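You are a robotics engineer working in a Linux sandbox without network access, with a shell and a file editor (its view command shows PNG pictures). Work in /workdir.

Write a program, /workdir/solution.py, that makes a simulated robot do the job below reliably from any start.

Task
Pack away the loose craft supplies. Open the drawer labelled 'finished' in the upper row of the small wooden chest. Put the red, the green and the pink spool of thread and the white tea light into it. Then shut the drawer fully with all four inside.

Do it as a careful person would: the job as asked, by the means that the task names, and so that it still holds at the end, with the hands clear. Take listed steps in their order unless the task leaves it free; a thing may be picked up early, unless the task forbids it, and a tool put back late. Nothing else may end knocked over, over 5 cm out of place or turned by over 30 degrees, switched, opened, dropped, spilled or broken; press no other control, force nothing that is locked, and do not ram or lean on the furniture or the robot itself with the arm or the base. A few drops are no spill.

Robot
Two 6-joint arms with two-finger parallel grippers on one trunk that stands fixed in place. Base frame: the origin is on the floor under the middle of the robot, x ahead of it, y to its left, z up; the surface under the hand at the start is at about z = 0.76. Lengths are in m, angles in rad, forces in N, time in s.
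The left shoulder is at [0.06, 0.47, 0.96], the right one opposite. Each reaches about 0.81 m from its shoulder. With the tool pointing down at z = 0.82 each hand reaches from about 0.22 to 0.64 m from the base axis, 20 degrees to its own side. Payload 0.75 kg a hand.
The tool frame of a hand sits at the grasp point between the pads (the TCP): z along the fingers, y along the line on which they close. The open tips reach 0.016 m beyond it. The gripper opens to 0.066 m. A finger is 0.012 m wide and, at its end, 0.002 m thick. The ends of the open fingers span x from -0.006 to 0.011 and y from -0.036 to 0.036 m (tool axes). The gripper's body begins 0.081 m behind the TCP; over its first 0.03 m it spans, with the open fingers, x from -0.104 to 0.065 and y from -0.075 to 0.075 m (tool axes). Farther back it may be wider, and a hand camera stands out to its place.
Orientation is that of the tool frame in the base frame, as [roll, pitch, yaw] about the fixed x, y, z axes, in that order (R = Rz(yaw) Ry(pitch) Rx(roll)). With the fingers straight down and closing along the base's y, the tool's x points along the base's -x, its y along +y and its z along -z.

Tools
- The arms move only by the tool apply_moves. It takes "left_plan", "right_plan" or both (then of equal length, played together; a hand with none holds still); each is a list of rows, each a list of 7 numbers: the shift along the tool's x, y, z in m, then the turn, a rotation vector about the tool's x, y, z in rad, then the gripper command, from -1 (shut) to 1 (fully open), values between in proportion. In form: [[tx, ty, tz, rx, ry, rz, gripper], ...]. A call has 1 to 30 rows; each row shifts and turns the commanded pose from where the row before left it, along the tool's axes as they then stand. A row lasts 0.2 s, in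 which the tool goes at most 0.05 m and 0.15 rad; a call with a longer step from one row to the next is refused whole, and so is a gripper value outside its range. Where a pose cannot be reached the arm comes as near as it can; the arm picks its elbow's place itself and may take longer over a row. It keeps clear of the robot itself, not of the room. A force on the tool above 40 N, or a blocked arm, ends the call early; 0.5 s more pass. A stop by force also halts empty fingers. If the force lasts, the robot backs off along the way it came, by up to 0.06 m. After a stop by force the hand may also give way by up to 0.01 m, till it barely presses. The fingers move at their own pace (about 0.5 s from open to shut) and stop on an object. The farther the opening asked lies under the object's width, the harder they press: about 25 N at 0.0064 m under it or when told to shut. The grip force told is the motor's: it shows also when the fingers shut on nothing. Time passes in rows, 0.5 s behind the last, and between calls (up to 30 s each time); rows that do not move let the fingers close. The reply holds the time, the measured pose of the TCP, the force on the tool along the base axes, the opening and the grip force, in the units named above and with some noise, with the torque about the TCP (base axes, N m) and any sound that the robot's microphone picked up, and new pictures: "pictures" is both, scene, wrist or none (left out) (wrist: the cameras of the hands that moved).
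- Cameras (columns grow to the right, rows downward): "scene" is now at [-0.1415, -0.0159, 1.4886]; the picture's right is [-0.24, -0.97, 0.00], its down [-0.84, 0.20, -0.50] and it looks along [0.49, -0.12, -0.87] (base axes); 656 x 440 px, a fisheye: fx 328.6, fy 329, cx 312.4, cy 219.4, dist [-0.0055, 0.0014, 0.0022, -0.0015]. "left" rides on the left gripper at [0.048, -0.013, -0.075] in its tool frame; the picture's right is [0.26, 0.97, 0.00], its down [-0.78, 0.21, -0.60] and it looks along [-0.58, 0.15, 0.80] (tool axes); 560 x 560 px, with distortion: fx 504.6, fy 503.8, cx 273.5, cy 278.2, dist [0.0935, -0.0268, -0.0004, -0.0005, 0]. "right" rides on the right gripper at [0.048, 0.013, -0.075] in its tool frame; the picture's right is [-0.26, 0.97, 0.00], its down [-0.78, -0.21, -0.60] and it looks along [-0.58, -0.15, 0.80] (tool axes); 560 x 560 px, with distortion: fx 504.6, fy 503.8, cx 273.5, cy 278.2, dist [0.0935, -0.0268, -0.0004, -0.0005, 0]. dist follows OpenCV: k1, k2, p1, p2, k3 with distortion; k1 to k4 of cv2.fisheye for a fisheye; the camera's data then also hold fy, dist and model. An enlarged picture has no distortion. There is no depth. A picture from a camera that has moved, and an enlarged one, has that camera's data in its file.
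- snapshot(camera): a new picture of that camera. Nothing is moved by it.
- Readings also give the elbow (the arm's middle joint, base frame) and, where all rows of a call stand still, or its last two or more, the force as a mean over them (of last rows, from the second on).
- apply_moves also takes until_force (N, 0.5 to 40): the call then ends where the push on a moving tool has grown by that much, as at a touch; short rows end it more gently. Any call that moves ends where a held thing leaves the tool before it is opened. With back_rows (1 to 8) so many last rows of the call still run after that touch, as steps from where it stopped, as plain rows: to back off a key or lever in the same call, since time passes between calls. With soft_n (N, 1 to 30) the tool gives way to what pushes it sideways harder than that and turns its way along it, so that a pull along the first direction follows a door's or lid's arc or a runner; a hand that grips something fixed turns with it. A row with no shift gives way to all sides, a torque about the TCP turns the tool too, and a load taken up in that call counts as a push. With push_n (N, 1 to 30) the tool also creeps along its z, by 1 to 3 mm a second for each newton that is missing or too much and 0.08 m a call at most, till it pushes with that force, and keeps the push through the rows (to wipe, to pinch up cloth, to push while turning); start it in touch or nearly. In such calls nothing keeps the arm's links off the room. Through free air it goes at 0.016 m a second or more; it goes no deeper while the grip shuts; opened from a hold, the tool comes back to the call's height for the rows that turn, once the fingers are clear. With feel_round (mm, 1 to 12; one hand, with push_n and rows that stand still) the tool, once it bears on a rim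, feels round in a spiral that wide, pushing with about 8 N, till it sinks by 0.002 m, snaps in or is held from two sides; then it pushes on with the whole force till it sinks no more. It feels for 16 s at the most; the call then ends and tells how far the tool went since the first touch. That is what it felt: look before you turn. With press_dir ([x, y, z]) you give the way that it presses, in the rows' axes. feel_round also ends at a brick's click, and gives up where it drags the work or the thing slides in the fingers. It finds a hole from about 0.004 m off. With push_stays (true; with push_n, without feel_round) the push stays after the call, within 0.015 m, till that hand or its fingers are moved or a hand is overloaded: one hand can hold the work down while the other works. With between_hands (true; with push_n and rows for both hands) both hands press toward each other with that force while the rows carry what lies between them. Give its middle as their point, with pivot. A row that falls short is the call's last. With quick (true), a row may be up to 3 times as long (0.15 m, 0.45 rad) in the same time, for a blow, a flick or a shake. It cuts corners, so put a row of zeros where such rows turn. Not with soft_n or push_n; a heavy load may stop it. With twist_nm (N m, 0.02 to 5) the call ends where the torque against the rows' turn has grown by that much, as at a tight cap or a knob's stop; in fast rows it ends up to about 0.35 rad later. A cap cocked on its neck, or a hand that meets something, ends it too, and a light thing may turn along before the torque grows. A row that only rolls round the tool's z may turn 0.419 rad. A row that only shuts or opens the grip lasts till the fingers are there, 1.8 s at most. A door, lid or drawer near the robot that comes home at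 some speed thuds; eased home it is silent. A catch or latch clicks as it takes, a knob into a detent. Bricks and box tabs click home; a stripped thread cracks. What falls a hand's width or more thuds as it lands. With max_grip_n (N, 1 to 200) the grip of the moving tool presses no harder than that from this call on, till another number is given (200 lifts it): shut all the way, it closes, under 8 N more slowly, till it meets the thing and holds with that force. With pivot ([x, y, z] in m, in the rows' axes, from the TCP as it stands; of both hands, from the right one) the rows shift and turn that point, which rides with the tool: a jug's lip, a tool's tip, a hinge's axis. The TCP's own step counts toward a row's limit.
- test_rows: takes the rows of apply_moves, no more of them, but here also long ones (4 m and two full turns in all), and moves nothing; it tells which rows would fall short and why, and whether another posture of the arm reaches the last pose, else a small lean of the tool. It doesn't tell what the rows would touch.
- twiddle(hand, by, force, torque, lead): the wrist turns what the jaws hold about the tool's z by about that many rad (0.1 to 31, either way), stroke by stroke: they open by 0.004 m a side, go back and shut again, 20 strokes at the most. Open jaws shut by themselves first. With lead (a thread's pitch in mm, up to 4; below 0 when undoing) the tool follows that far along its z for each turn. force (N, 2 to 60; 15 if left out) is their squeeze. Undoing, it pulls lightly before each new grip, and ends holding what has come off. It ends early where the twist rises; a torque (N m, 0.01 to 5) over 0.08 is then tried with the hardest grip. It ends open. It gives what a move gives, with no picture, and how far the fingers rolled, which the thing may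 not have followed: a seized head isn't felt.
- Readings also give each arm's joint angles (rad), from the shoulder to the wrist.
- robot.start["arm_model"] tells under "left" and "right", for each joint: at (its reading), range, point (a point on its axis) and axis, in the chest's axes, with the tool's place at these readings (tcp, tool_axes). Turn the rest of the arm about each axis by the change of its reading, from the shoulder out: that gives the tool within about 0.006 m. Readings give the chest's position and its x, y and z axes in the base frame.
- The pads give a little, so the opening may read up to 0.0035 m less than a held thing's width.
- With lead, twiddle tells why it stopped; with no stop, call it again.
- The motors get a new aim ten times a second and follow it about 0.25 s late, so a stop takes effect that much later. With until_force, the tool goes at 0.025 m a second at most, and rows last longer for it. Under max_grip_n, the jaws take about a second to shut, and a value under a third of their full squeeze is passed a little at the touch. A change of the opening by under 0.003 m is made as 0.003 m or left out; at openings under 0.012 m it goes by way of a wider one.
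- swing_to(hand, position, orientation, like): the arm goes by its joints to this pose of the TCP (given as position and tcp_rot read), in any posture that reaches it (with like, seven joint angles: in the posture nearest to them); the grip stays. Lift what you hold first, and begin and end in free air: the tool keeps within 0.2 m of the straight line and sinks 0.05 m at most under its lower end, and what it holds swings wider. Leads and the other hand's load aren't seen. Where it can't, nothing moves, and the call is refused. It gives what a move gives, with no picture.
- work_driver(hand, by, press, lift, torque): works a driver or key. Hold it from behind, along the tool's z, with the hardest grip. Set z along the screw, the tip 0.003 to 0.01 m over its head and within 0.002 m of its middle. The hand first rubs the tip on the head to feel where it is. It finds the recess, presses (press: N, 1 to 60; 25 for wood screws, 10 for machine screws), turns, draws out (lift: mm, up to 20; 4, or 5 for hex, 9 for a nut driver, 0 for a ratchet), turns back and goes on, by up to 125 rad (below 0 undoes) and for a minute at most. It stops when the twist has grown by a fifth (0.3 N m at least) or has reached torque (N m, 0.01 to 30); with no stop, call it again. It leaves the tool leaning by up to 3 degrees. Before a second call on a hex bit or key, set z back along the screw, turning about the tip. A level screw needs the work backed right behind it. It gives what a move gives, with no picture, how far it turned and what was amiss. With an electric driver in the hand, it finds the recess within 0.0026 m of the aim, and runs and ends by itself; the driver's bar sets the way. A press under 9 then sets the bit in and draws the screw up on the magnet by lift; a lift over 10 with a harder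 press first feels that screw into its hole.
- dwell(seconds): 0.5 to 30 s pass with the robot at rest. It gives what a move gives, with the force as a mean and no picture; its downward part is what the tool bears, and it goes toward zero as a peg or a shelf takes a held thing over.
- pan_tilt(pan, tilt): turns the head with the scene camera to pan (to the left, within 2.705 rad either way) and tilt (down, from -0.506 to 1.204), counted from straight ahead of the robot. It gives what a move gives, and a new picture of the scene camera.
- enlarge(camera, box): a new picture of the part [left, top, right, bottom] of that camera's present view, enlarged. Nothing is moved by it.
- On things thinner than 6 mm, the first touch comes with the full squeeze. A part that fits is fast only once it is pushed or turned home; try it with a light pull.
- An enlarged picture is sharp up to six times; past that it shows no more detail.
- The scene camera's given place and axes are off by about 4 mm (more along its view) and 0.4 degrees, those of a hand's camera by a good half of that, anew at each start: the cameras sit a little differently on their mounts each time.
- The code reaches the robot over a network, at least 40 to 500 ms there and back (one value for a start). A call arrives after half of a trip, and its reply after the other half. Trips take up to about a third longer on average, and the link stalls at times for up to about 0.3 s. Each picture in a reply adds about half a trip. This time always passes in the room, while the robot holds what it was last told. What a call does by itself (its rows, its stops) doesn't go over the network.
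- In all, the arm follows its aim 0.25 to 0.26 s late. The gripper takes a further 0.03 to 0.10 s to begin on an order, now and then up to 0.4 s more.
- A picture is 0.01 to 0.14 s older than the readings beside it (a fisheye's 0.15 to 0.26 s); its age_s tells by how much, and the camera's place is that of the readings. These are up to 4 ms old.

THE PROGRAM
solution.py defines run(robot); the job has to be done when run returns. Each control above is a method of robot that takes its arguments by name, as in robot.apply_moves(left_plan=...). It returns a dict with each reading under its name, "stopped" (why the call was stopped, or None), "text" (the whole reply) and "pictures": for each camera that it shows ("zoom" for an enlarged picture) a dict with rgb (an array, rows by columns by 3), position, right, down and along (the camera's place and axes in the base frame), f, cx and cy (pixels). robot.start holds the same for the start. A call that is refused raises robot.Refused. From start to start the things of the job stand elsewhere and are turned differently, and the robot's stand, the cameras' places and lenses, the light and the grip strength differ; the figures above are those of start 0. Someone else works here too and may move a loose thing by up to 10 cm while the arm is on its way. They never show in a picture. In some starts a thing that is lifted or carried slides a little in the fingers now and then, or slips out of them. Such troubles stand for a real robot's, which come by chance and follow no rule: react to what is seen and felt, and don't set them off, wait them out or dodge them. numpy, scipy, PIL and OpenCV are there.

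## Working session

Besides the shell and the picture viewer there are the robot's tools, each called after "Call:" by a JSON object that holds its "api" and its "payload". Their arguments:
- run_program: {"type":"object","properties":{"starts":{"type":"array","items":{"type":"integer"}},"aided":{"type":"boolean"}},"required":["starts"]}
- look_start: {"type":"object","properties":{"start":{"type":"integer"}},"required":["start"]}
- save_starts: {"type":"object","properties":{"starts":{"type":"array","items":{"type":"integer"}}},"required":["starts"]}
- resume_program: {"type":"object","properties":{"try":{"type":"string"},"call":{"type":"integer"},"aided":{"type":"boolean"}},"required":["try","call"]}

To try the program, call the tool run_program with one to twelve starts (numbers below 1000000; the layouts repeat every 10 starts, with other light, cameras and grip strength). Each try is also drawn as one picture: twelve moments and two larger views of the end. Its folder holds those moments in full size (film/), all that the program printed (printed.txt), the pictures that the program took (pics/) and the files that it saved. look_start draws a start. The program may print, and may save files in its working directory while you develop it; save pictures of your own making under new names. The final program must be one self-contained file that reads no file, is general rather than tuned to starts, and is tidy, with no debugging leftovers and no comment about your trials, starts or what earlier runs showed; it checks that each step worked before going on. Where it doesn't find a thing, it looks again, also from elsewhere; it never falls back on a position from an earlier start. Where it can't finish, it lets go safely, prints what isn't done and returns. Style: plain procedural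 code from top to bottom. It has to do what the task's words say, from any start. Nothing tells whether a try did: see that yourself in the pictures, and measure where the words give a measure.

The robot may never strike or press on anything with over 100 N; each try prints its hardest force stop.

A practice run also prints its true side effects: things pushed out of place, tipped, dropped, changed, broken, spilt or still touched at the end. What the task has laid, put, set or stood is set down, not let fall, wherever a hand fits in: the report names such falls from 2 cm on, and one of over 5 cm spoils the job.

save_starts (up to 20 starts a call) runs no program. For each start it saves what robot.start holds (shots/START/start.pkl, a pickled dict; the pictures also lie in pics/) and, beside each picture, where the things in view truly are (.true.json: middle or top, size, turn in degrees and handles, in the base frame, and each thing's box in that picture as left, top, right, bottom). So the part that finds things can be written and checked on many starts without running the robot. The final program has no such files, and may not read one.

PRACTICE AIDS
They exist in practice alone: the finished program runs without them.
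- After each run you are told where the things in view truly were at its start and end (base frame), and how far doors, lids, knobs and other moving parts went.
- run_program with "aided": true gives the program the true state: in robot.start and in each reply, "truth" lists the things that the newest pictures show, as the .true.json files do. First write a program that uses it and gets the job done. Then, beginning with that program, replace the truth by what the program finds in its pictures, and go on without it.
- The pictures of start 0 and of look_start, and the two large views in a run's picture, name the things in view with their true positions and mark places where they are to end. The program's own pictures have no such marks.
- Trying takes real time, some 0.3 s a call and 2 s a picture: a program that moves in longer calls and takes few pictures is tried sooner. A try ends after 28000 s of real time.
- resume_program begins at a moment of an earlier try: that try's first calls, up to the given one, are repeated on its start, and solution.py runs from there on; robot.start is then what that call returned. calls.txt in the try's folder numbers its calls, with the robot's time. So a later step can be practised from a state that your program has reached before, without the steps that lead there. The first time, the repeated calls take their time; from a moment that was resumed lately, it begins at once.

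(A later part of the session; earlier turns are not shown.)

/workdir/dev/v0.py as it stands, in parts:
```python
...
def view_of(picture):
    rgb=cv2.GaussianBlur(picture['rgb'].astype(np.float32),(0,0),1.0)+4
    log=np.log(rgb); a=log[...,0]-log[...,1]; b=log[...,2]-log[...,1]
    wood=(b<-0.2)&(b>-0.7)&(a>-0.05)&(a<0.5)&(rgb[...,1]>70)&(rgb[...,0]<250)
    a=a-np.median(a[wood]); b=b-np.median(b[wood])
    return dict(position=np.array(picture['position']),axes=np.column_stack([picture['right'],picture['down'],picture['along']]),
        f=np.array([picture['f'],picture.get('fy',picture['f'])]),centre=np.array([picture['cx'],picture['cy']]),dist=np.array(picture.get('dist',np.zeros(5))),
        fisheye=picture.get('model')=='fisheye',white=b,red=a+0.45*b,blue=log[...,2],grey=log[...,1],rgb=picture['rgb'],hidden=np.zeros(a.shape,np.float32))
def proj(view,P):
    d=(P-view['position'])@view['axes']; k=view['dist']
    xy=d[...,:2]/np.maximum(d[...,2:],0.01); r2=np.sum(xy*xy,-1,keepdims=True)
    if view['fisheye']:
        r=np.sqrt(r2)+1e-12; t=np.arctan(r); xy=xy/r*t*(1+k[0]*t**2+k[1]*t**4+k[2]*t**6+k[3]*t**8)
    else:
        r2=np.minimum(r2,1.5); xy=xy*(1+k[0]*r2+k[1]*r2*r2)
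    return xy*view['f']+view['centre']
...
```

View /workdir/view/a.png

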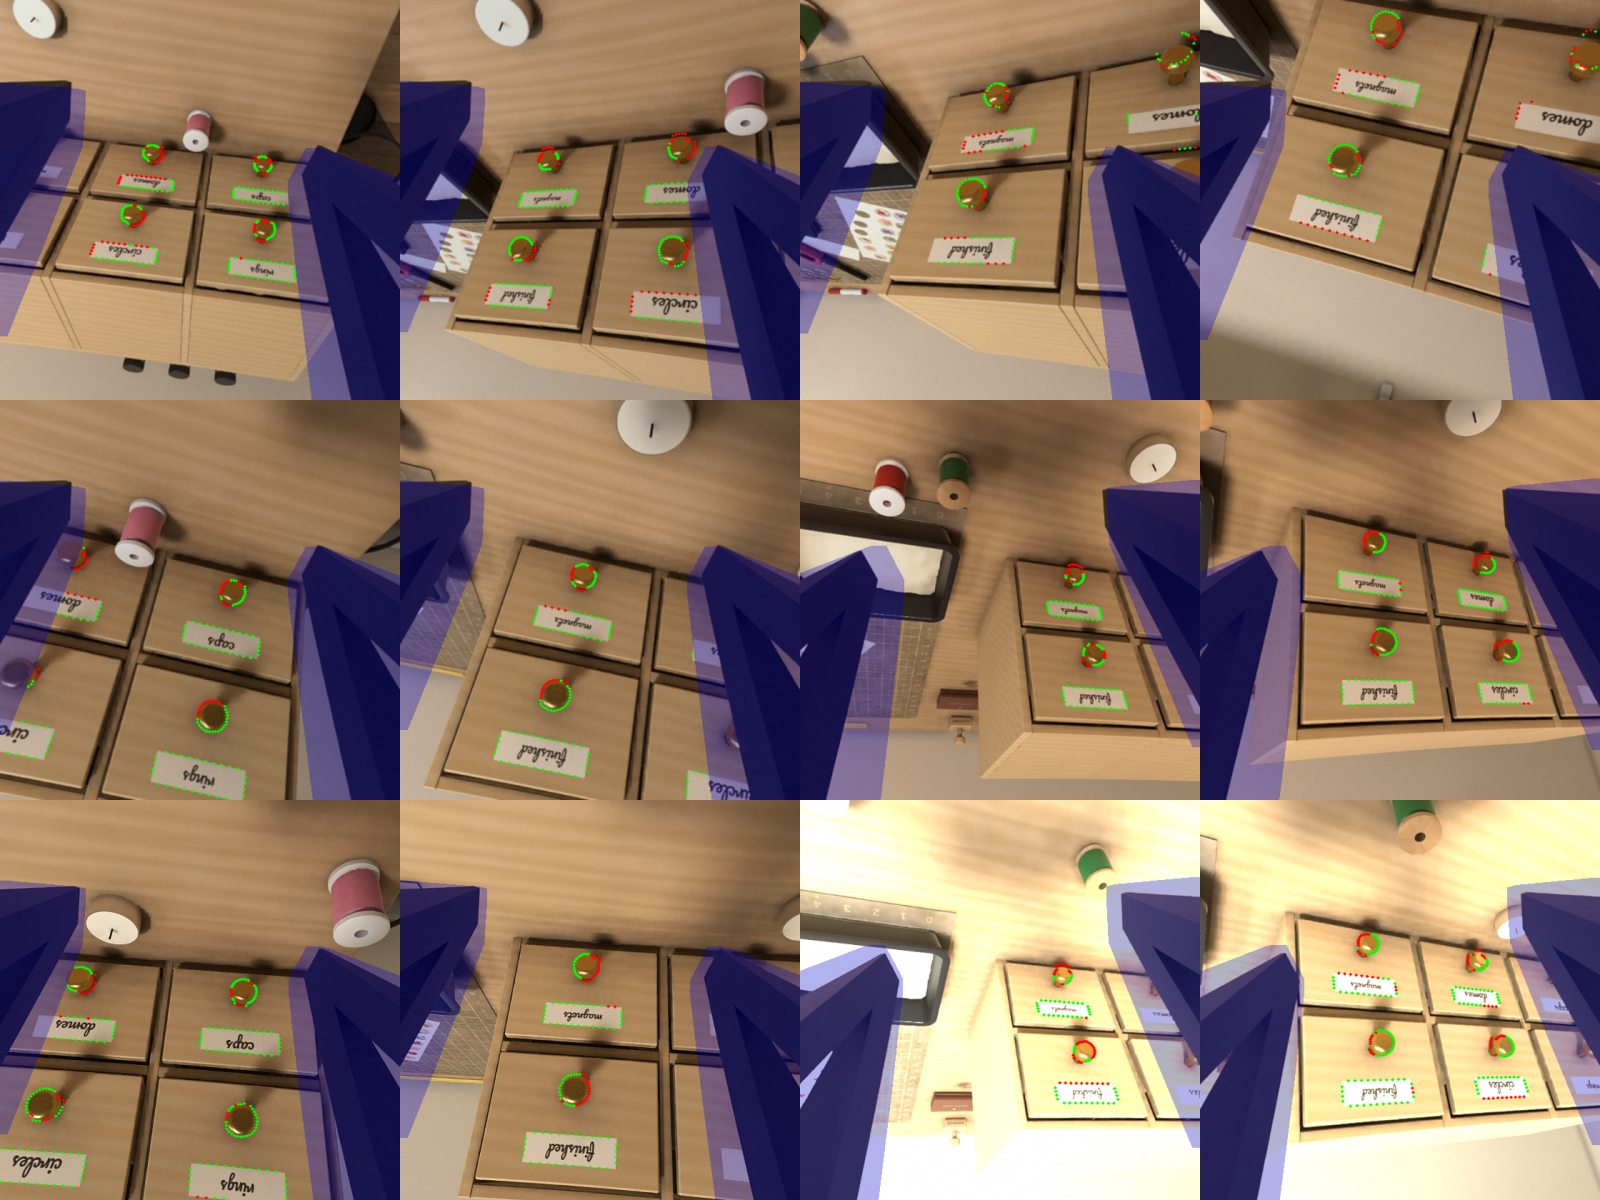

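```bash
cd /workdir; ls -la . dev runs; cat dev/base.py
```

```text
.:
total 44
drwxr-xr-x  8 agent agent 4096 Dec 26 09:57 .
drwxr-xr-x 22 root  root  4096 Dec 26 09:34 ..
drwxr-xr-x  2 agent agent 4096 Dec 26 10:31 dev
drwxr-xr-x  2 agent agent 4096 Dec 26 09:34 pics
drwxr-xr-x  9 agent agent 4096 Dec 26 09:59 runs
drwxr-xr-x 62 agent agent 4096 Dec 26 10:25 shots
-rw-r--r--  1 agent agent 6880 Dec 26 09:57 solution.py
drwxr-xr-x  3 agent agent 4096 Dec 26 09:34 start0
drwxr-xr-x  2 agent agent 4096 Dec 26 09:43 view

dev:
total 44
drwxr-xr-x 2 agent agent 4096 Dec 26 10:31 .
drwxr-xr-x 8 agent agent 4096 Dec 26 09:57 ..
-rw-r--r-- 1 agent agent 4415 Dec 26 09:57 base.py
-rw-r--r-- 1 agent agent 2774 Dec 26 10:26 clear.py
-rw-r--r-- 1 agent agent 1223 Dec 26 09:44 e1.py
-rw-r--r-- 1 agent agent 1919 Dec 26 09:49 e2.py
-rw-r--r-- 1 agent agent 2465 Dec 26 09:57 e3.py
-rw-r--r-- 1 agent agent  663 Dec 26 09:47 mont.py
-rw-r--r-- 1 agent agent 6193 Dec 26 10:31 v0.py

runs:
total 36
drwxr-xr-x 9 agent agent 4096 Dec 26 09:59 .
drwxr-xr-x 8 agent agent 4096 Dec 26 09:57 ..
drwxr-xr-x 4 agent agent 4096 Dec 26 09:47 002_start0
drwxr-xr-x 4 agent agent 4096 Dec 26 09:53 003_start0
drwxr-xr-x 4 agent agent 4096 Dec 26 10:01 004_start21
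drwxr-xr-x 4 agent agent 4096 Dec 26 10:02 004_start26
drwxr-xr-x 4 agent agent 4096 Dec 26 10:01 004_start33
drwxr-xr-x 4 agent agent 4096 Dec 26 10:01 004_start47
drwxr-xr-x 4 agent agent 4096 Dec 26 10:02 004_start58
import pickle, time
import numpy as np, cv2
from scipy.spatial.transform import Rotation as Rot
np.set_printoptions(precision=4, suppress=True, linewidth=200)
LOG=[]
def rpy(a): return Rot.from_euler('xyz',a).as_matrix()
def tool(yaw,tilt,roll=0.0):
    # yaw: heading of the lean, tilt: lean of fingers outward from straight down, roll about tool z
    return Rot.from_euler('z',yaw).as_matrix()@Rot.from_euler('y',-tilt).as_matrix()@np.diag([-1.,1,-1])@Rot.from_euler('z',roll).as_matrix()
class Arm:
    def __init__(s,robot,h):
        s.r=robot; s.h=h; st=robot.start
        s.p=np.array(st[h+'_position']); s.R=rpy(st[h+'_tcp_rot']); s.g=1.0; s.last=st
    def rows(s,p,R,step=0.04,ang=0.12,g=None):
        p=np.array(p,float)
        rv=Rot.from_matrix(s.R.T@R).as_rotvec()
        n=max(1,int(np.ceil(max(np.linalg.norm(p-s.p)/step,np.linalg.norm(rv)/ang))))
        out=[];Rc=s.R.copy();d=(p-s.p)/n
        for i in range(n):
            out.append([*(Rc.T@d),*(rv/n),s.g if g is None else g]); Rc=Rc@Rot.from_rotvec(rv/n).as_matrix()
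        return [[float(x) for x in r] for r in out]
    def go(s,p,R=None,g=None,step=0.04,ang=0.12,hold=0,tag='',**kw):
        if R is None: R=s.R
        if g is not None: s.g=g
        rows=s.rows(p,R,step,ang)+[[0,0,0,0,0,0,s.g]]*hold
        while rows:
            k=dict(kw)
            if len(rows)>30: k.pop('pictures',None)
            o=s.r.apply_moves(**{s.h+'_plan':rows[:30]},**k); rows=rows[30:]
        s.p=np.array(p,float); s.R=R; s.last=o
        s.rep(o,tag)
        return o
    def rep(s,o,tag):
        h=s.h
        e=np.array(o[h+'_position'])-s.p
        er=np.degrees(Rot.from_matrix(rpy(o[h+'_tcp_rot'])@s.R.T).as_rotvec())
        print(f"{tag:12s} t={o['time']:.1f} cmd={s.p} err_mm={np.round(e*1000,1)} rot={np.round(er,1)} F={o[h+'_ft_force']} op={o[h+'_opening']} gf={o[h+'_grip_force']} stop={o['stopped']}")
        LOG.append((tag,h,s.p.copy(),s.R.copy(),o))
def keep(tag,o): LOG.append((tag,None,None,None,o)); return o
def dump(): pickle.dump(LOG,open('log.pkl','wb'))
def project(c,P):
    d=np.atleast_2d(P)-c['position']; x=d@c['right'];y=d@c['down'];z=d@c['along']
    m=c.get('model'); k=c.get('dist')
    if m=='fisheye':
        r=np.hypot(x,y); th=np.arctan2(r,z); td=th*(1+k[0]*th**2+k[1]*th**4+k[2]*th**6+k[3]*th**8); u=x/r*td; v=y/r*td
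    else:
        u=x/z;v=y/z
        if k is not None:
            r2=u*u+v*v; f=1+k[0]*r2+k[1]*r2*r2+k[4]*r2**3
            u,v=u*f+2*k[2]*u*v+k[3]*(r2+2*u*u),v*f+k[2]*(r2+2*v*v)+2*k[3]*u*v
    return np.stack([c['cx']+c['f']*u,c['cy']+c.get('fy',c['f'])*v],-1)
def zoom_at(robot,cam,c,P,half,tag=''):
    u,v=project(c,P)[0]
    return keep(tag,robot.enlarge(camera=cam,box=[int(u-half),int(v-half),int(u+half),int(v+half)]))
def rays(c,uv):
    uv=np.atleast_2d(np.array(uv,float)); K=np.array([[c['f'],0,c['cx']],[0,c.get('fy',c['f']),c['cy']],[0,0,1]])
    if c.get('model')=='fisheye': n=cv2.fisheye.undistortPoints(uv[:,None],K,np.array(c['dist']))[:,0]
    else: n=cv2.undistortPoints(uv[:,None],K,np.array(c['dist']) if 'dist' in c else None)[:,0]
    d=n[:,:1]*c['right']+n[:,1:]*c['down']+c['along']
    return d/np.linalg.norm(d,axis=1,keepdims=True)
def knob_blob(c,P):
    hsv=cv2.cvtColor(cv2.GaussianBlur(c['rgb'],(0,0),1),cv2.COLOR_RGB2HSV)
    m=((hsv[...,1]>175)&(hsv[...,2]>50)).astype(np.uint8)
    m=cv2.morphologyEx(m,cv2.MORPH_CLOSE,np.ones((7,7)))
    cs,_=cv2.findContours(m,cv2.RETR_EXTERNAL,cv2.CHAIN_APPROX_NONE)
    uv=project(c,P)[0]; best=None
    for k in cs:
        if cv2.contourArea(k)<600: continue
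        mm=np.zeros_like(m); cv2.fillConvexPoly(mm,cv2.convexHull(k),1)
        dt=cv2.distanceTransform(mm,cv2.DIST_L2,5); v,u=np.unravel_index(dt.argmax(),dt.shape)
        d=np.hypot(u-uv[0],v-uv[1])
        if best is None or d<best[0]: best=(d,u,v,dt.max())
    return best
def fk(m,q,dq=None):
    R=np.array(m['tool_axes']).T.copy(); p=np.array(m['tcp'])
    for j in range(6,-1,-1):
        a=np.array(m['axis'][j])
        if not a.any(): continue
        Q=Rot.from_rotvec(a/np.linalg.norm(a)*(q[j]-m['at'][j])).as_matrix(); c=np.array(m['point'][j])
        p=c+Q@(p-c); R=Q@R
    return p+[0,0,0.96],R
def ik(m,p,R,q0):
    from scipy.optimize import least_squares
    def f(q):
        a,b=fk(m,np.insert(q,2,0)); return np.r_[a-p,0.2*Rot.from_matrix(b@R.T).as_rotvec()]
    return np.insert(least_squares(f,np.delete(q0,2)).x,2,0)
```

```bash
cd /workdir; cat dev/v0.py; cat dev/clear.py; cat dev/e3.py; cat /tmp/a.py
```

```text
import cv2
import numpy as np
from scipy.spatial.transform import Rotation
UP=np.array([0.,0,1])
def unit(v): return v/np.maximum(np.linalg.norm(v,axis=-1,keepdims=True),1e-12)
def turn(v): return Rotation.from_rotvec(v).as_matrix()
def view_of(picture):
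    rgb=cv2.GaussianBlur(picture['rgb'].astype(np.float32),(0,0),1.0)+4
    log=np.log(rgb); a=log[...,0]-log[...,1]; b=log[...,2]-log[...,1]
    wood=(b<-0.2)&(b>-0.7)&(a>-0.05)&(a<0.5)&(rgb[...,1]>70)&(rgb[...,0]<250)
    a=a-np.median(a[wood]); b=b-np.median(b[wood])
    return dict(position=np.array(picture['position']),axes=np.column_stack([picture['right'],picture['down'],picture['along']]),
        f=np.array([picture['f'],picture.get('fy',picture['f'])]),centre=np.array([picture['cx'],picture['cy']]),dist=np.array(picture.get('dist',np.zeros(5))),
        fisheye=picture.get('model')=='fisheye',white=b,red=a+0.45*b,blue=log[...,2],grey=log[...,1],rgb=picture['rgb'],hidden=np.zeros(a.shape,np.float32))
def proj(view,P):
    d=(P-view['position'])@view['axes']; k=view['dist']
    xy=d[...,:2]/np.maximum(d[...,2:],0.01); r2=np.sum(xy*xy,-1,keepdims=True)
    if view['fisheye']:
        r=np.sqrt(r2)+1e-12; t=np.arctan(r); xy=xy/r*t*(1+k[0]*t**2+k[1]*t**4+k[2]*t**6+k[3]*t**8)
    else:
        r2=np.minimum(r2,1.5); xy=xy*(1+k[0]*r2+k[1]*r2*r2)
    return xy*view['f']+view['centre']
def sample(image,uv,outside=0.0):
    flat=uv.reshape(-1,uv.shape[-2],2).astype(np.float32)
    return cv2.remap(image,flat,None,cv2.INTER_LINEAR,borderMode=cv2.BORDER_CONSTANT,borderValue=outside).reshape(uv.shape[:-1])
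def normals(loops):
    t=unit(np.roll(loops,-1,1)-np.roll(loops,1,1)); n=np.stack([t[...,1],-t[...,0]],-1)
    return n*np.sign(np.sum(n*(loops-loops.mean(1,keepdims=True)),axis=(1,2)))[:,None,None]
def fit_outline(view,feature,outline,use,sigma,spans,least,x=None):
    """outline(x)->(loops,N,2) pixels; use: +1 brighter inside,-1 darker,0 skip"""
    x=np.zeros(len(sigma)) if x is None else x/sigma; use=use.ravel()
    for span in spans:
        loops=outline(x*sigma); uv=loops.reshape(-1,2); n=normals(loops).reshape(-1,2)
        steps=np.arange(-span-1.5,span+1.6,0.5); line=uv[:,None]+n[:,None]*steps[:,None]
        profile=sample(feature,line)*use[:,None]; blocked=sample(view['hidden'],line,1.0)>0.01
        drop=(profile[:,:-6]-profile[:,6:])*~(blocked[:,:-6]|blocked[:,6:]); steps=steps[3:-3]
        best=np.argmax(drop*(1-0.4*(steps/span)**2),1); peak=drop[np.arange(len(uv)),best]
        w=np.maximum(drop-0.6*peak[:,None],0)*(np.abs(steps-steps[best,None])<2.6)
        offset=(w@steps)/np.maximum(w.sum(1),1e-9)
        seen=(use!=0)&~blocked[:,len(steps)//2:len(steps)//2+7].any(1)
        good=seen&(peak>least)
        J=np.stack([np.sum((outline((x+0.01*e)*sigma).reshape(-1,2)-uv)*n,1)/0.01 for e in np.eye(len(x))],1)
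        d=np.zeros(len(x))
        for scale in (span,span/2,span/4,span/4):
            w=good/(1+((offset-J@d)/max(scale,0.7))**2)**2/4
            info=J.T@(J*w[:,None])+np.eye(len(x)); d=np.linalg.solve(info,J.T@(w*offset)-x)
        x=x+d
    miss=np.abs(offset-J@d); hit=good&(miss<1.5)
    view['dbg']=(uv+n*offset[:,None],good,hit,outline(x*sigma))
    return x*sigma,hit.sum()/max(seen.sum(),1),hit.sum(),np.linalg.inv(info)*np.outer(sigma,sigma),(np.sqrt(np.mean(miss[hit]**2)) if hit.any() else 9)
N=32
def rect_loop(w,h):
    s=np.linspace(-1,1,12)[:-1]; t=np.linspace(-1,1,6)[:-1]
    y=np.r_[s,np.ones(5),-s,-np.ones(5)]; z=np.r_[-np.ones(11),t,np.ones(11),-t]
    return np.c_[np.zeros(N),y*w,z*h],1.0*(np.abs(y*z)<0.99)
G=dict(lw=0.030,lh=0.0088,lz=0.074,kx=-0.025,kz=0.039,rd=0.0053,rs=0.005,kt=0.001,lx=-0.0083)
def front_loops(eye,G=G):
    """labels and knobs in chest frame, eye in chest frame"""
    cells=np.array([[0,c*0.128,r*0.096] for r in(0,1) for c in(-1,0,1)])
    rect,use=rect_loop(G['lw'],G['lh'])
    labels=cells[:,None]+rect+[G['lx'],0,G['lz']]
    c=cells+[G['kx'],0,G['kz']]; ray=unit(c-eye); e1=unit(np.cross(ray,UP)); e2=np.cross(ray,e1)
    a=np.linspace(0,2*np.pi,N,endpoint=False); n=e1[:,None]*np.cos(a)[:,None]+e2[:,None]*np.sin(a)[:,None]
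    knobs=c[:,None]+G['rs']*n+G['rd']*unit(n*[0,1,1])+G['kt']*np.tanh(n*[8,0,0])
    return np.concatenate([labels,knobs]),np.vstack([np.tile(use,(6,1)),-np.ones((6,N))])
def moved(view,x,about):
    R=turn(x[:3]); return dict(view,axes=R@view['axes'],position=about+R@(view['position']-about)+x[3:6])
def front_score(view,loops,use,shifts):
    mid=loops.mean(1,keepdims=True); n=normals(loops); size=np.sqrt(np.sum((loops-mid)*n,2).min(1).clip(0)**2)[:,None,None]
    inner=(loops-n*size*0.4)[:,::2].reshape(-1,2); outer=(loops+n*size*0.5)[:,::2].reshape(-1,2); s=use[:,::2].ravel()
    a=inner+shifts[:,None]; b=outer+shifts[:,None]
    free=(sample(view['hidden'],a,1)+sample(view['hidden'],b,1))<0.01
    return np.sum(np.clip((sample(view['white'],a)-sample(view['white'],b))*s,-0.2,0.2)*free,1)
def finger_mask(view,p,R,gap):
    for s in(1,-1):
        P=[(sx*min(0.028,0.006+0.32*d),s*(gap/2+t*min(0.028,0.002+0.43*d)),0.016-d) for d in(0,0.03,0.055) for sx in(1,-1) for t in(0,1)]
        cv2.fillConvexPoly(view['hidden'],cv2.convexHull(proj(view,p+np.array(P)@R.T).astype(np.int32)),1)
    view['hidden']=cv2.dilate(view['hidden'],np.ones((21,21)))
def pnp(view,origin,p):
    loops,use=front_loops(view['position']-origin); uv=proj(view,loops+origin)
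    g=np.arange(-80,81,4.); shifts=np.stack(np.meshgrid(g,g),-1).reshape(-1,2)
    s=shifts[np.argmax(front_score(view,uv,use,shifts))]/view['f']
    rv=view['axes']@np.array([s[1],-s[0],0])
    x=np.r_[rv,np.cross(rv,p-view['position'])]
    out=lambda x:proj(moved(view,x,p),loops+origin)
    sig=np.array([.06]*3+[.012]*3)
    x=fit_outline(view,view['white'],out,use,sig,(14,10,6),0.05,x)[0]
    loops,use=front_loops(moved(view,x,p)['position']-origin)
    return fit_outline(view,view['blue'],out,use,sig,(4,3,3),0.06,x)
def draw(view):
    im=view['rgb'][...,::-1].copy(); f,good,hit,loops=view['dbg']
    im[view['hidden']>0]=im[view['hidden']>0]*0.7+[60,0,0]
    for q,g,h in zip(f,good,hit):
        if g: cv2.circle(im,tuple(np.int32(q*16)),24,(0,255,0) if h else (0,0,255),-1,cv2.LINE_AA,4)
    return im
exec(open('dev/base.py').read())
def shell(z0,z1,f,step=0.004):
    out=[]
    for z in np.linspace(z0,z1,max(2,int(abs(z1-z0)/step)+1)):
        x0,x1,y0,y1=f(z); xs=np.linspace(x0,x1,max(2,int((x1-x0)/step)+1)); ys=np.linspace(y0,y1,max(2,int((y1-y0)/step)+1))
        for x in xs:
            for y in ys:
                if x in(x0,x1) or y in(y0,y1) or z==z0: out.append((x,y,z))
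    return np.array(out)
def hand(gap,side=1):
    w=lambda z:min(0.028,0.006+0.32*(0.016-z)); t=lambda z:min(0.028,0.002+0.43*(0.016-z))
    f=shell(0.016,-0.06,lambda z:(-w(z),w(z),gap/2,gap/2+t(z)))
    b=shell(-0.06,-0.075,lambda z:(-0.02,0.02,gap/2,gap/2+0.026),0.006)
    return np.vstack([f,f*[1,-1,1],b,b*[1,-1,1],shell(-0.075,-0.105,lambda z:(-.022,.022,-.075,.075),.006),
      shell(-0.071,-0.094,lambda z:(.038,.062,-.013*side-.01,-.013*side+.01),.005),shell(-0.08,-0.088,lambda z:(.022,.038,-.015,0),.005),shell(-0.092,-0.135,lambda z:(-.115,-.063,-.022,.022),.008),shell(-0.083,-0.13,lambda z:(-.04,0.01,-.015,.015),.008)])
def boxes(s):
    B=[(.546-s,.554-s,-.058,.058,.868,.950),(.554-s,.56,.052,.057,.866,.923),(.554-s,.56,-.057,-.052,.866,.923),(.554,.724,-.068,.324,.952,.96),(.554,.724,-.068,-.06,.76,.96),(.554,.724,.06,.324,.76,.96),(.546,.56,.07,.32,.77,.95),(.522,.546,.118,.138,.885,.905)]
    B=np.array(B); return (B[:,0::2]+B[:,1::2])/2,(B[:,1::2]-B[:,0::2])/2
def clear(P,C,H):
    d=np.abs(P[:,None]-C)-H
    return (np.linalg.norm(np.maximum(d,0),axis=2)+np.minimum(d.max(2),0)).min(0)
def reach(p,R,yd): return np.linalg.norm(p+[0,yd,0]-0.2*R[:,2]-[0.06,0.47,0.96])
if __name__=='__main__':
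    from scipy.optimize import minimize
    C,H=boxes(0.118)
    for name,gap,hs in(('tea',0.044,(0.022,0.027,0.032)),('spool',0.034,(0.043,0.048))):
        pts=hand(gap)
        for yd in(0.006,0.056,0.106):
            for h in hs:
                for lean in(0,1):
                    best=[]
                    for yaw0 in(0,-0.7,-1.5):
                        def pose(x): return np.array([x[0]*.1,x[1]*.1,0.871+h]),tool(x[2],x[3])@Rot.from_euler('x',np.clip(x[4],-.2,.2)*lean).as_matrix()
                        def f(x):
                            p,R=pose(x); return -clear(p+pts@R.T,C,H).min()+2*max(0,reach(p,R,yd)-0.597)+max(0,abs(x[1]*.1)-0.03)+max(0,abs(x[0]*.1-.5)-.04)
                        s=minimize(f,[5.0,0,yaw0,0.3,0],method='Nelder-Mead',options=dict(initial_simplex=np.array([5.0,0,yaw0,0.3,0])+np.vstack([np.zeros(5),np.eye(5)*.1]),maxfev=400))
                        best.append(f"{-s.fun*1000:.1f}mm@({s.x[0]*.1:.3f},{s.x[1]*.1:.3f}) y{np.degrees(s.x[2]):.0f} t{np.degrees(s.x[3]):.0f} l{np.degrees(np.clip(s.x[4],-.2,.2)*lean):.0f}")
                    print(name,yd,h,' | '.join(best))
                    if name=='spool': break
def run(robot):
    try: main(robot)
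    finally: dump()
def drawer(o): return [t for t in o.get('truth',[]) if t['name']=='finished drawer']
def main(robot):
    keep('start',robot.start)
    L=Arm(robot,'left'); Rr=Arm(robot,'right')
    L.go([0.3,0.45,1.15],tool(0,0),tag='park')
    o=keep('pan',robot.pan_tilt(pan=0.05,tilt=0.85)); c=o['pictures']['scene']
    K=np.array(drawer(o)[0]['handles'][0])
    things=[t for t in o['truth'] if t['name'] in('thread spool','tea light')]
    zoom_at(robot,'scene',c,[0.42,0.06,0.78],170,'all')
    zoom_at(robot,'scene',c,K+[0,0.128,-0.03],80,'chest')
    for t in things: zoom_at(robot,'scene',c,t['centre'],50,'thing')
    for p,R in (([0.33,0.2,1.05],tool(-0.3,0.2)),([0.36,0.14,0.95],tool(-0.7,0.4)),([0.42,0.07,0.97],tool(-0.7,0.4)),([0.40,0.05,0.93],tool(-0.4,0.8)),([0.36,0.22,0.9],tool(-0.2,0.5)),([0.36,0.0,0.9],tool(-0.2,0.5))):
        L.go(np.array(p)+[0,K[1],0],R,tag='view',pictures='wrist',hold=1)
    L.go([0.33,0.2,0.98],tool(-0.6,0.35),tag='mid')
    for A,sy in ((L,0.47),(Rr,-0.47)):
        for t in things:
            P=np.array(t['centre'])
            if (P[1]>-0.02)!=(A is L): continue
            yaw=np.arctan2(P[1]-sy,P[0]-0.06); R=tool(yaw,0.35)
            if P[0]>0.44 and P[1]>-0.1: R=tool(yaw*0.5,0.65)
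            G=np.array([P[0],P[1],t['foot_top_z'][1]])
            A.go(G-R[:,2]*0.12,R,tag='above',pictures='wrist',hold=1)
            A.go(G-R[:,2]*0.045,R,tag='near',pictures='wrist',hold=1)
            A.go(G-R[:,2]*0.14,R,tag='up')
        if A is L:
            L.go([0.3,0.45,1.15],tool(0,0),tag='park')
        else:
            for p,R in (([0.33,-0.15,1.0],tool(0.5,0.3)),([0.36,-0.08,0.95],tool(0.7,0.5))):
                A.go(np.array(p)+[0,K[1],0],R,tag='view',pictures='wrist',hold=1)
            A.go([0.3,-0.45,1.15],tool(0,0),tag='park')
    for g in (1,0.3,-0.2,-1):
        L.g=Rr.g=g
        keep('fingers',robot.apply_moves(left_plan=[[0,0,0,0,0,0,g]]*3,right_plan=[[0,0,0,0,0,0,g]]*3,pictures='wrist'))
    if abs(K[1]-0.106)<0.01:
        o=keep('pan',robot.pan_tilt(pan=0.1,tilt=0.75)); c=o['pictures']['scene']
        P=np.array([0.25,0.0,1.1]); d=P+[0,0.05,0]-c['position']; d/=np.linalg.norm(d)
        z=np.cross(d,[0,0,1]); z/=np.linalg.norm(z); 
        for R in (np.c_[np.cross(d,z),d,z],np.c_[d,np.cross(z,d),z]):
            o=L.go(P,R,g=-0.15,tag='shape',pictures='both',hold=1)
            zoom_at(robot,'scene',c,L.p-R[:,2]*0.06,85,'shapez')
exec(open('dev/base.py').read()); exec(open('dev/v0.py').read())
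ims=[]; D=[]
for s in (21,26,33,47,58):
    L=pickle.load(open(f'runs/004_start{s}/log.pkl','rb'))
    K=[t for t in L[0][4]['truth'] if t['name']=='finished drawer'][0]['handles'][0]; origin=np.array([0.554,K[1]+0.128,0.76])
    for t,h,pc,Rc,o in L:
        if t not in('view','above','near'): continue
        v=view_of(o['pictures'][h]); p=np.array(o[h+'_position']); R=rpy(o[h+'_tcp_rot']); finger_mask(v,p,R,o[h+'_opening'])
        x,frac,n,cov,rms=pnp(v,origin,p)
        if t=='view' and s in(21,26): ims.append(cv2.resize(draw(v),(400,400),interpolation=cv2.INTER_AREA))
        if n>60 and frac>0.6: D.append((s,h,t,o[h+'_joint angles'],x,cov,p,R,v['position'],L[0][4]['arm_model'][h],pc,Rc))
        if s in(21,47): print(s,h,t,np.round(p,2),'rot',np.round(np.degrees(x[:3]),1),'pos',np.round(x[3:]*1000,1),f'{frac:.2f} {n} {rms:.2f}','sd',np.round(np.sqrt(np.diag(cov))[3:]*1000,1))
pickle.dump(D,open('/tmp/D.pkl','wb')); print(len(D))
cv2.imwrite('view/a.png',np.vstack([np.hstack(ims[i:i+4]) for i in (0,4,12)]))
```

View /workdir/start0/pics/000_scene.png

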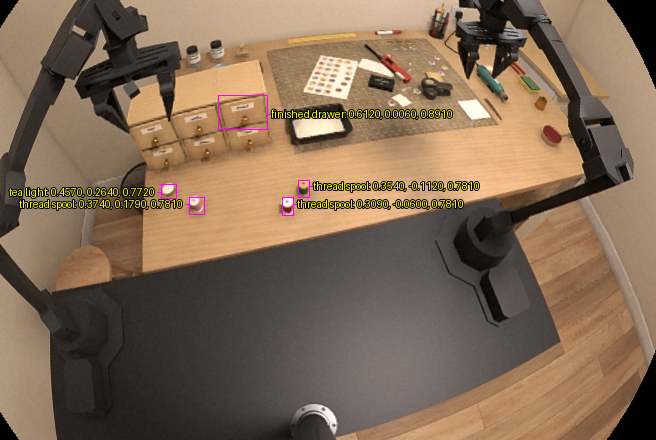

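```bash
cd /workdir; cat > /tmp/b.py <<'E'
exec(open('dev/base.py').read())
L=pickle.load(open('runs/004_start21/log.pkl','rb'))
print([t for t,*_ in L])
import json
for t in L[1][4]['truth']: print(json.dumps(t)[:330])
ims=[]
for t,h,pc,Rc,o in L:
    if t in('all','chest'): ims.append(o['pictures']['zoom']['rgb'])
print([i.shape for i in ims])
cv2.imwrite('view/a.png',np.hstack(ims)[...,::-1])
E
python3 /tmp/b.py
```

```text
['start', 'park', 'pan', 'all', 'chest', 'thing', 'thing', 'thing', 'thing', 'view', 'view', 'view', 'view', 'view', 'view', 'mid', 'above', 'near', 'up', 'above', 'near', 'up', 'park', 'above', 'near', 'up', 'above', 'near', 'up', 'view', 'view', 'park', 'fingers', 'fingers', 'fingers', 'fingers']
{"name": "finished drawer", "centre": [0.612, 0.056, 0.891], "handles": [[0.531, 0.056, 0.894]], "moves": "slides", "axis": [-1.0, 0.0, 0.0], "now": 0.0005, "shut_open": [0.0, 0.12]}
{"name": "thread spool", "centre": [0.472, -0.141, 0.781], "size": [0.028, 0.028, 0.043], "yaw": 49.0, "tilt": 0, "foot_top_z": [0.76, 0.803]}
{"name": "thread spool", "centre": [0.453, -0.089, 0.781], "size": [0.028, 0.028, 0.043], "yaw": -154.0, "tilt": 0, "foot_top_z": [0.76, 0.803]}
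{"name": "thread spool", "centre": [0.507, 0.234, 0.781], "size": [0.028, 0.028, 0.043], "yaw": 72.0, "tilt": 0, "foot_top_z": [0.76, 0.803]}
{"name": "tea light", "centre": [0.407, 0.075, 0.772], "size": [0.038, 0.038, 0.024], "yaw": 35.0, "tilt": 0, "foot_top_z": [0.76, 0.784]}
{"name": "rings drawer", "centre": [0.61, 0.312, 0.891], "handles": [[0.529, 0.312, 0.894]], "moves": "slides", "axis": [-1.0, 0.0, 0.0], "now": 0.0014, "shut_open": [0.0, 0.12]}
[(656, 656, 3), (656, 656, 3)]
```

View /workdir/view/a.png

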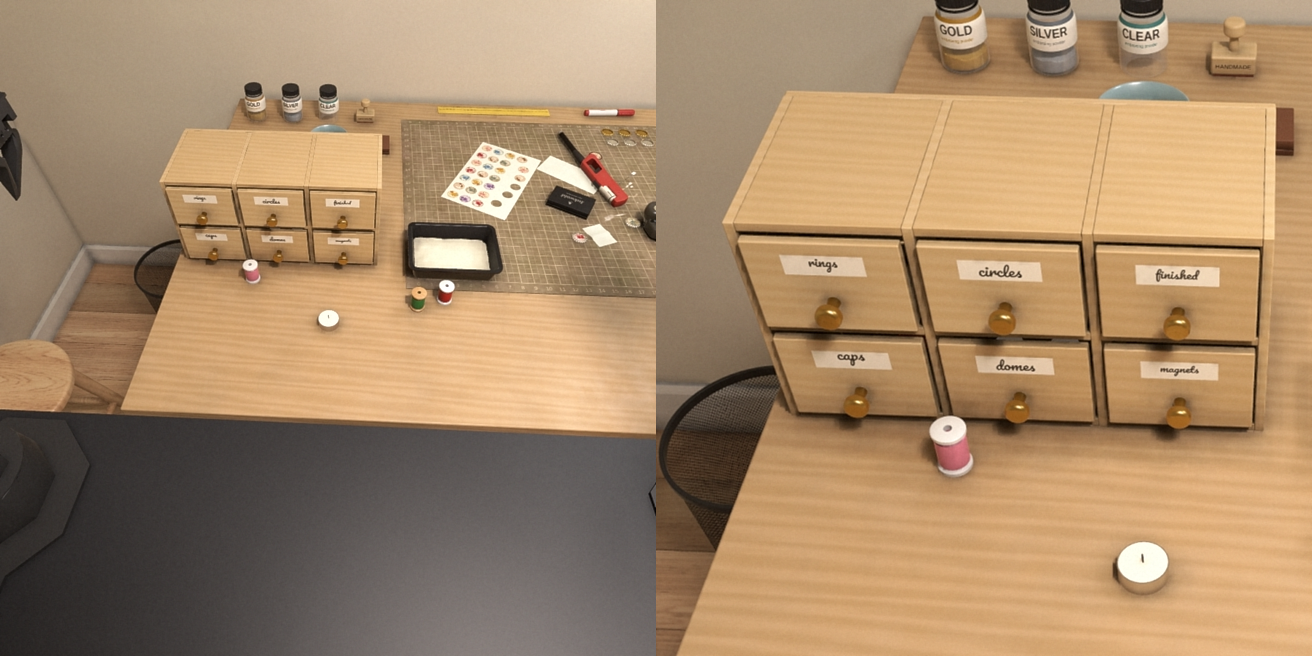

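```bash
cd /workdir; cat > /tmp/b.py <<'E'
exec(open('dev/base.py').read()); exec(open('dev/v0.py').read())
ims=[]
for s in (21,26,33,58):
    L=pickle.load(open(f'runs/004_start{s}/log.pkl','rb'))
    tr=L[2][4]['truth']
    print(s,[(t['name'],t['handles'],t['now']) for t in tr if 'drawer' in t['name']])
    K=[t for t in tr if t['name']=='finished drawer'][0]['handles'][0]; origin=np.array([0.554,K[1]+0.128,0.76])
    v=view_of(L[4][4]['pictures']['zoom'])
    y,z=np.meshgrid(np.linspace(0.22,-0.22,700),np.linspace(0.21,-0.01,350))
    P=origin+np.stack([0*y-0.008,y,z],-1)
    ims.append(cv2.remap(v['rgb'],proj(v,P).astype(np.float32),None,cv2.INTER_CUBIC))
cv2.imwrite('view/a.png',np.vstack([np.hstack(ims[:2]),np.hstack(ims[2:])])[...,::-1])
L=pickle.load(open(f'runs/003_start0/log.pkl','rb'))
print([(i,t,list(o.get('pictures',{}))) for i,(t,h,a,b,o) in enumerate(L)])
E
python3 /tmp/b.py
```

```text
21 [('finished drawer', [[0.531, 0.056, 0.894]], 0.0005), ('rings drawer', [[0.529, 0.312, 0.894]], 0.0014)]
26 [('finished drawer', [[0.531, 0.106, 0.894]], 0.0005), ('rings drawer', [[0.529, 0.362, 0.894]], 0.0014)]
33 [('finished drawer', [[0.531, 0.056, 0.894]], 0.0005), ('rings drawer', [[0.529, 0.312, 0.894]], 0.0014)]
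58 [('finished drawer', [[0.531, 0.056, 0.894]], 0.0005), ('rings drawer', [[0.529, 0.312, 0.894]], 0.0014)]
[(0, 'start', ['scene', 'right', 'left']), (1, 'pan', ['scene']), (2, 'view', ['left']), (3, 'appr', ['left']), (4, 'appr', ['left']), (5, 'appr', ['left']), (6, 'grip', ['scene', 'left']), (7, 'pull', ['scene', 'left']), (8, 'pull', ['scene', 'left']), (9, 'pull', ['scene', 'left']), (10, 'pull', ['scene', 'left']), (11, 'open', ['scene', 'left']), (12, 'back', ['scene', 'left']), (13, 'over', ['scene', 'left']), (14, 'over', ['scene', 'left']), (15, 'park', ['scene', 'left']), (16, 'drawer', ['zoom']), (17, 'pan', ['scene']), (18, 'shape', ['scene', 'left']), (19, 'shapez', ['zoom']), (20, 'shape', ['scene', 'left']), (21, 'shapez', ['zoom']), (22, 'shape', ['scene', 'left']), (23, 'shapez', ['zoom']), (24, 'shut', ['scene', 'left']), (25, 'shapez', ['zoom'])]
```

View /workdir/view/a.png

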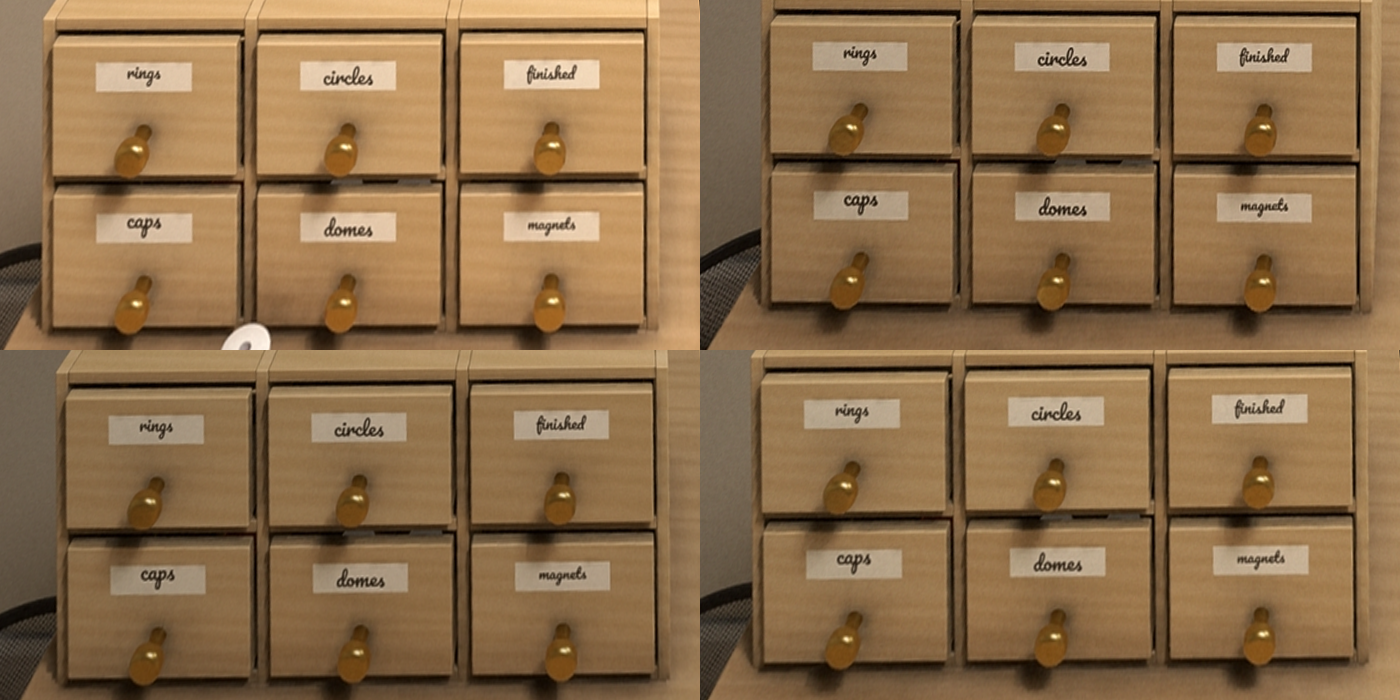

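```bash
cd /workdir; cat > /tmp/b.py <<'E'
exec(open('dev/base.py').read())
L=pickle.load(open(f'runs/003_start0/log.pkl','rb'))
ims=[L[i][4]['pictures']['left']['rgb'][::-1,::-1] for i in (2,4,12,13,14)]+[cv2.resize(L[16][4]['pictures']['zoom']['rgb'],(560,560))]
for i in (2,4,12,13,14): print(L[i][2],np.degrees(Rot.from_matrix(L[i][3]).as_euler('xyz')))
cv2.imwrite('view/a.png',np.vstack([np.hstack(ims[:3]),np.hstack(ims[3:])])[...,::-1])
E
python3 /tmp/b.py
```

```text
[0.441 0.006 0.944] [180.      45.8366 180.    ]
[ 0.5095 -0.0046  0.8978] [180.      45.8366 180.    ]
[ 0.3783 -0.0011  0.9374] [180.      45.8366 180.    ]
[0.4   0.026 1.03 ] [180.       5.7296 168.5408]
[0.46  0.026 1.03 ] [180.      17.1887 134.1634]
```

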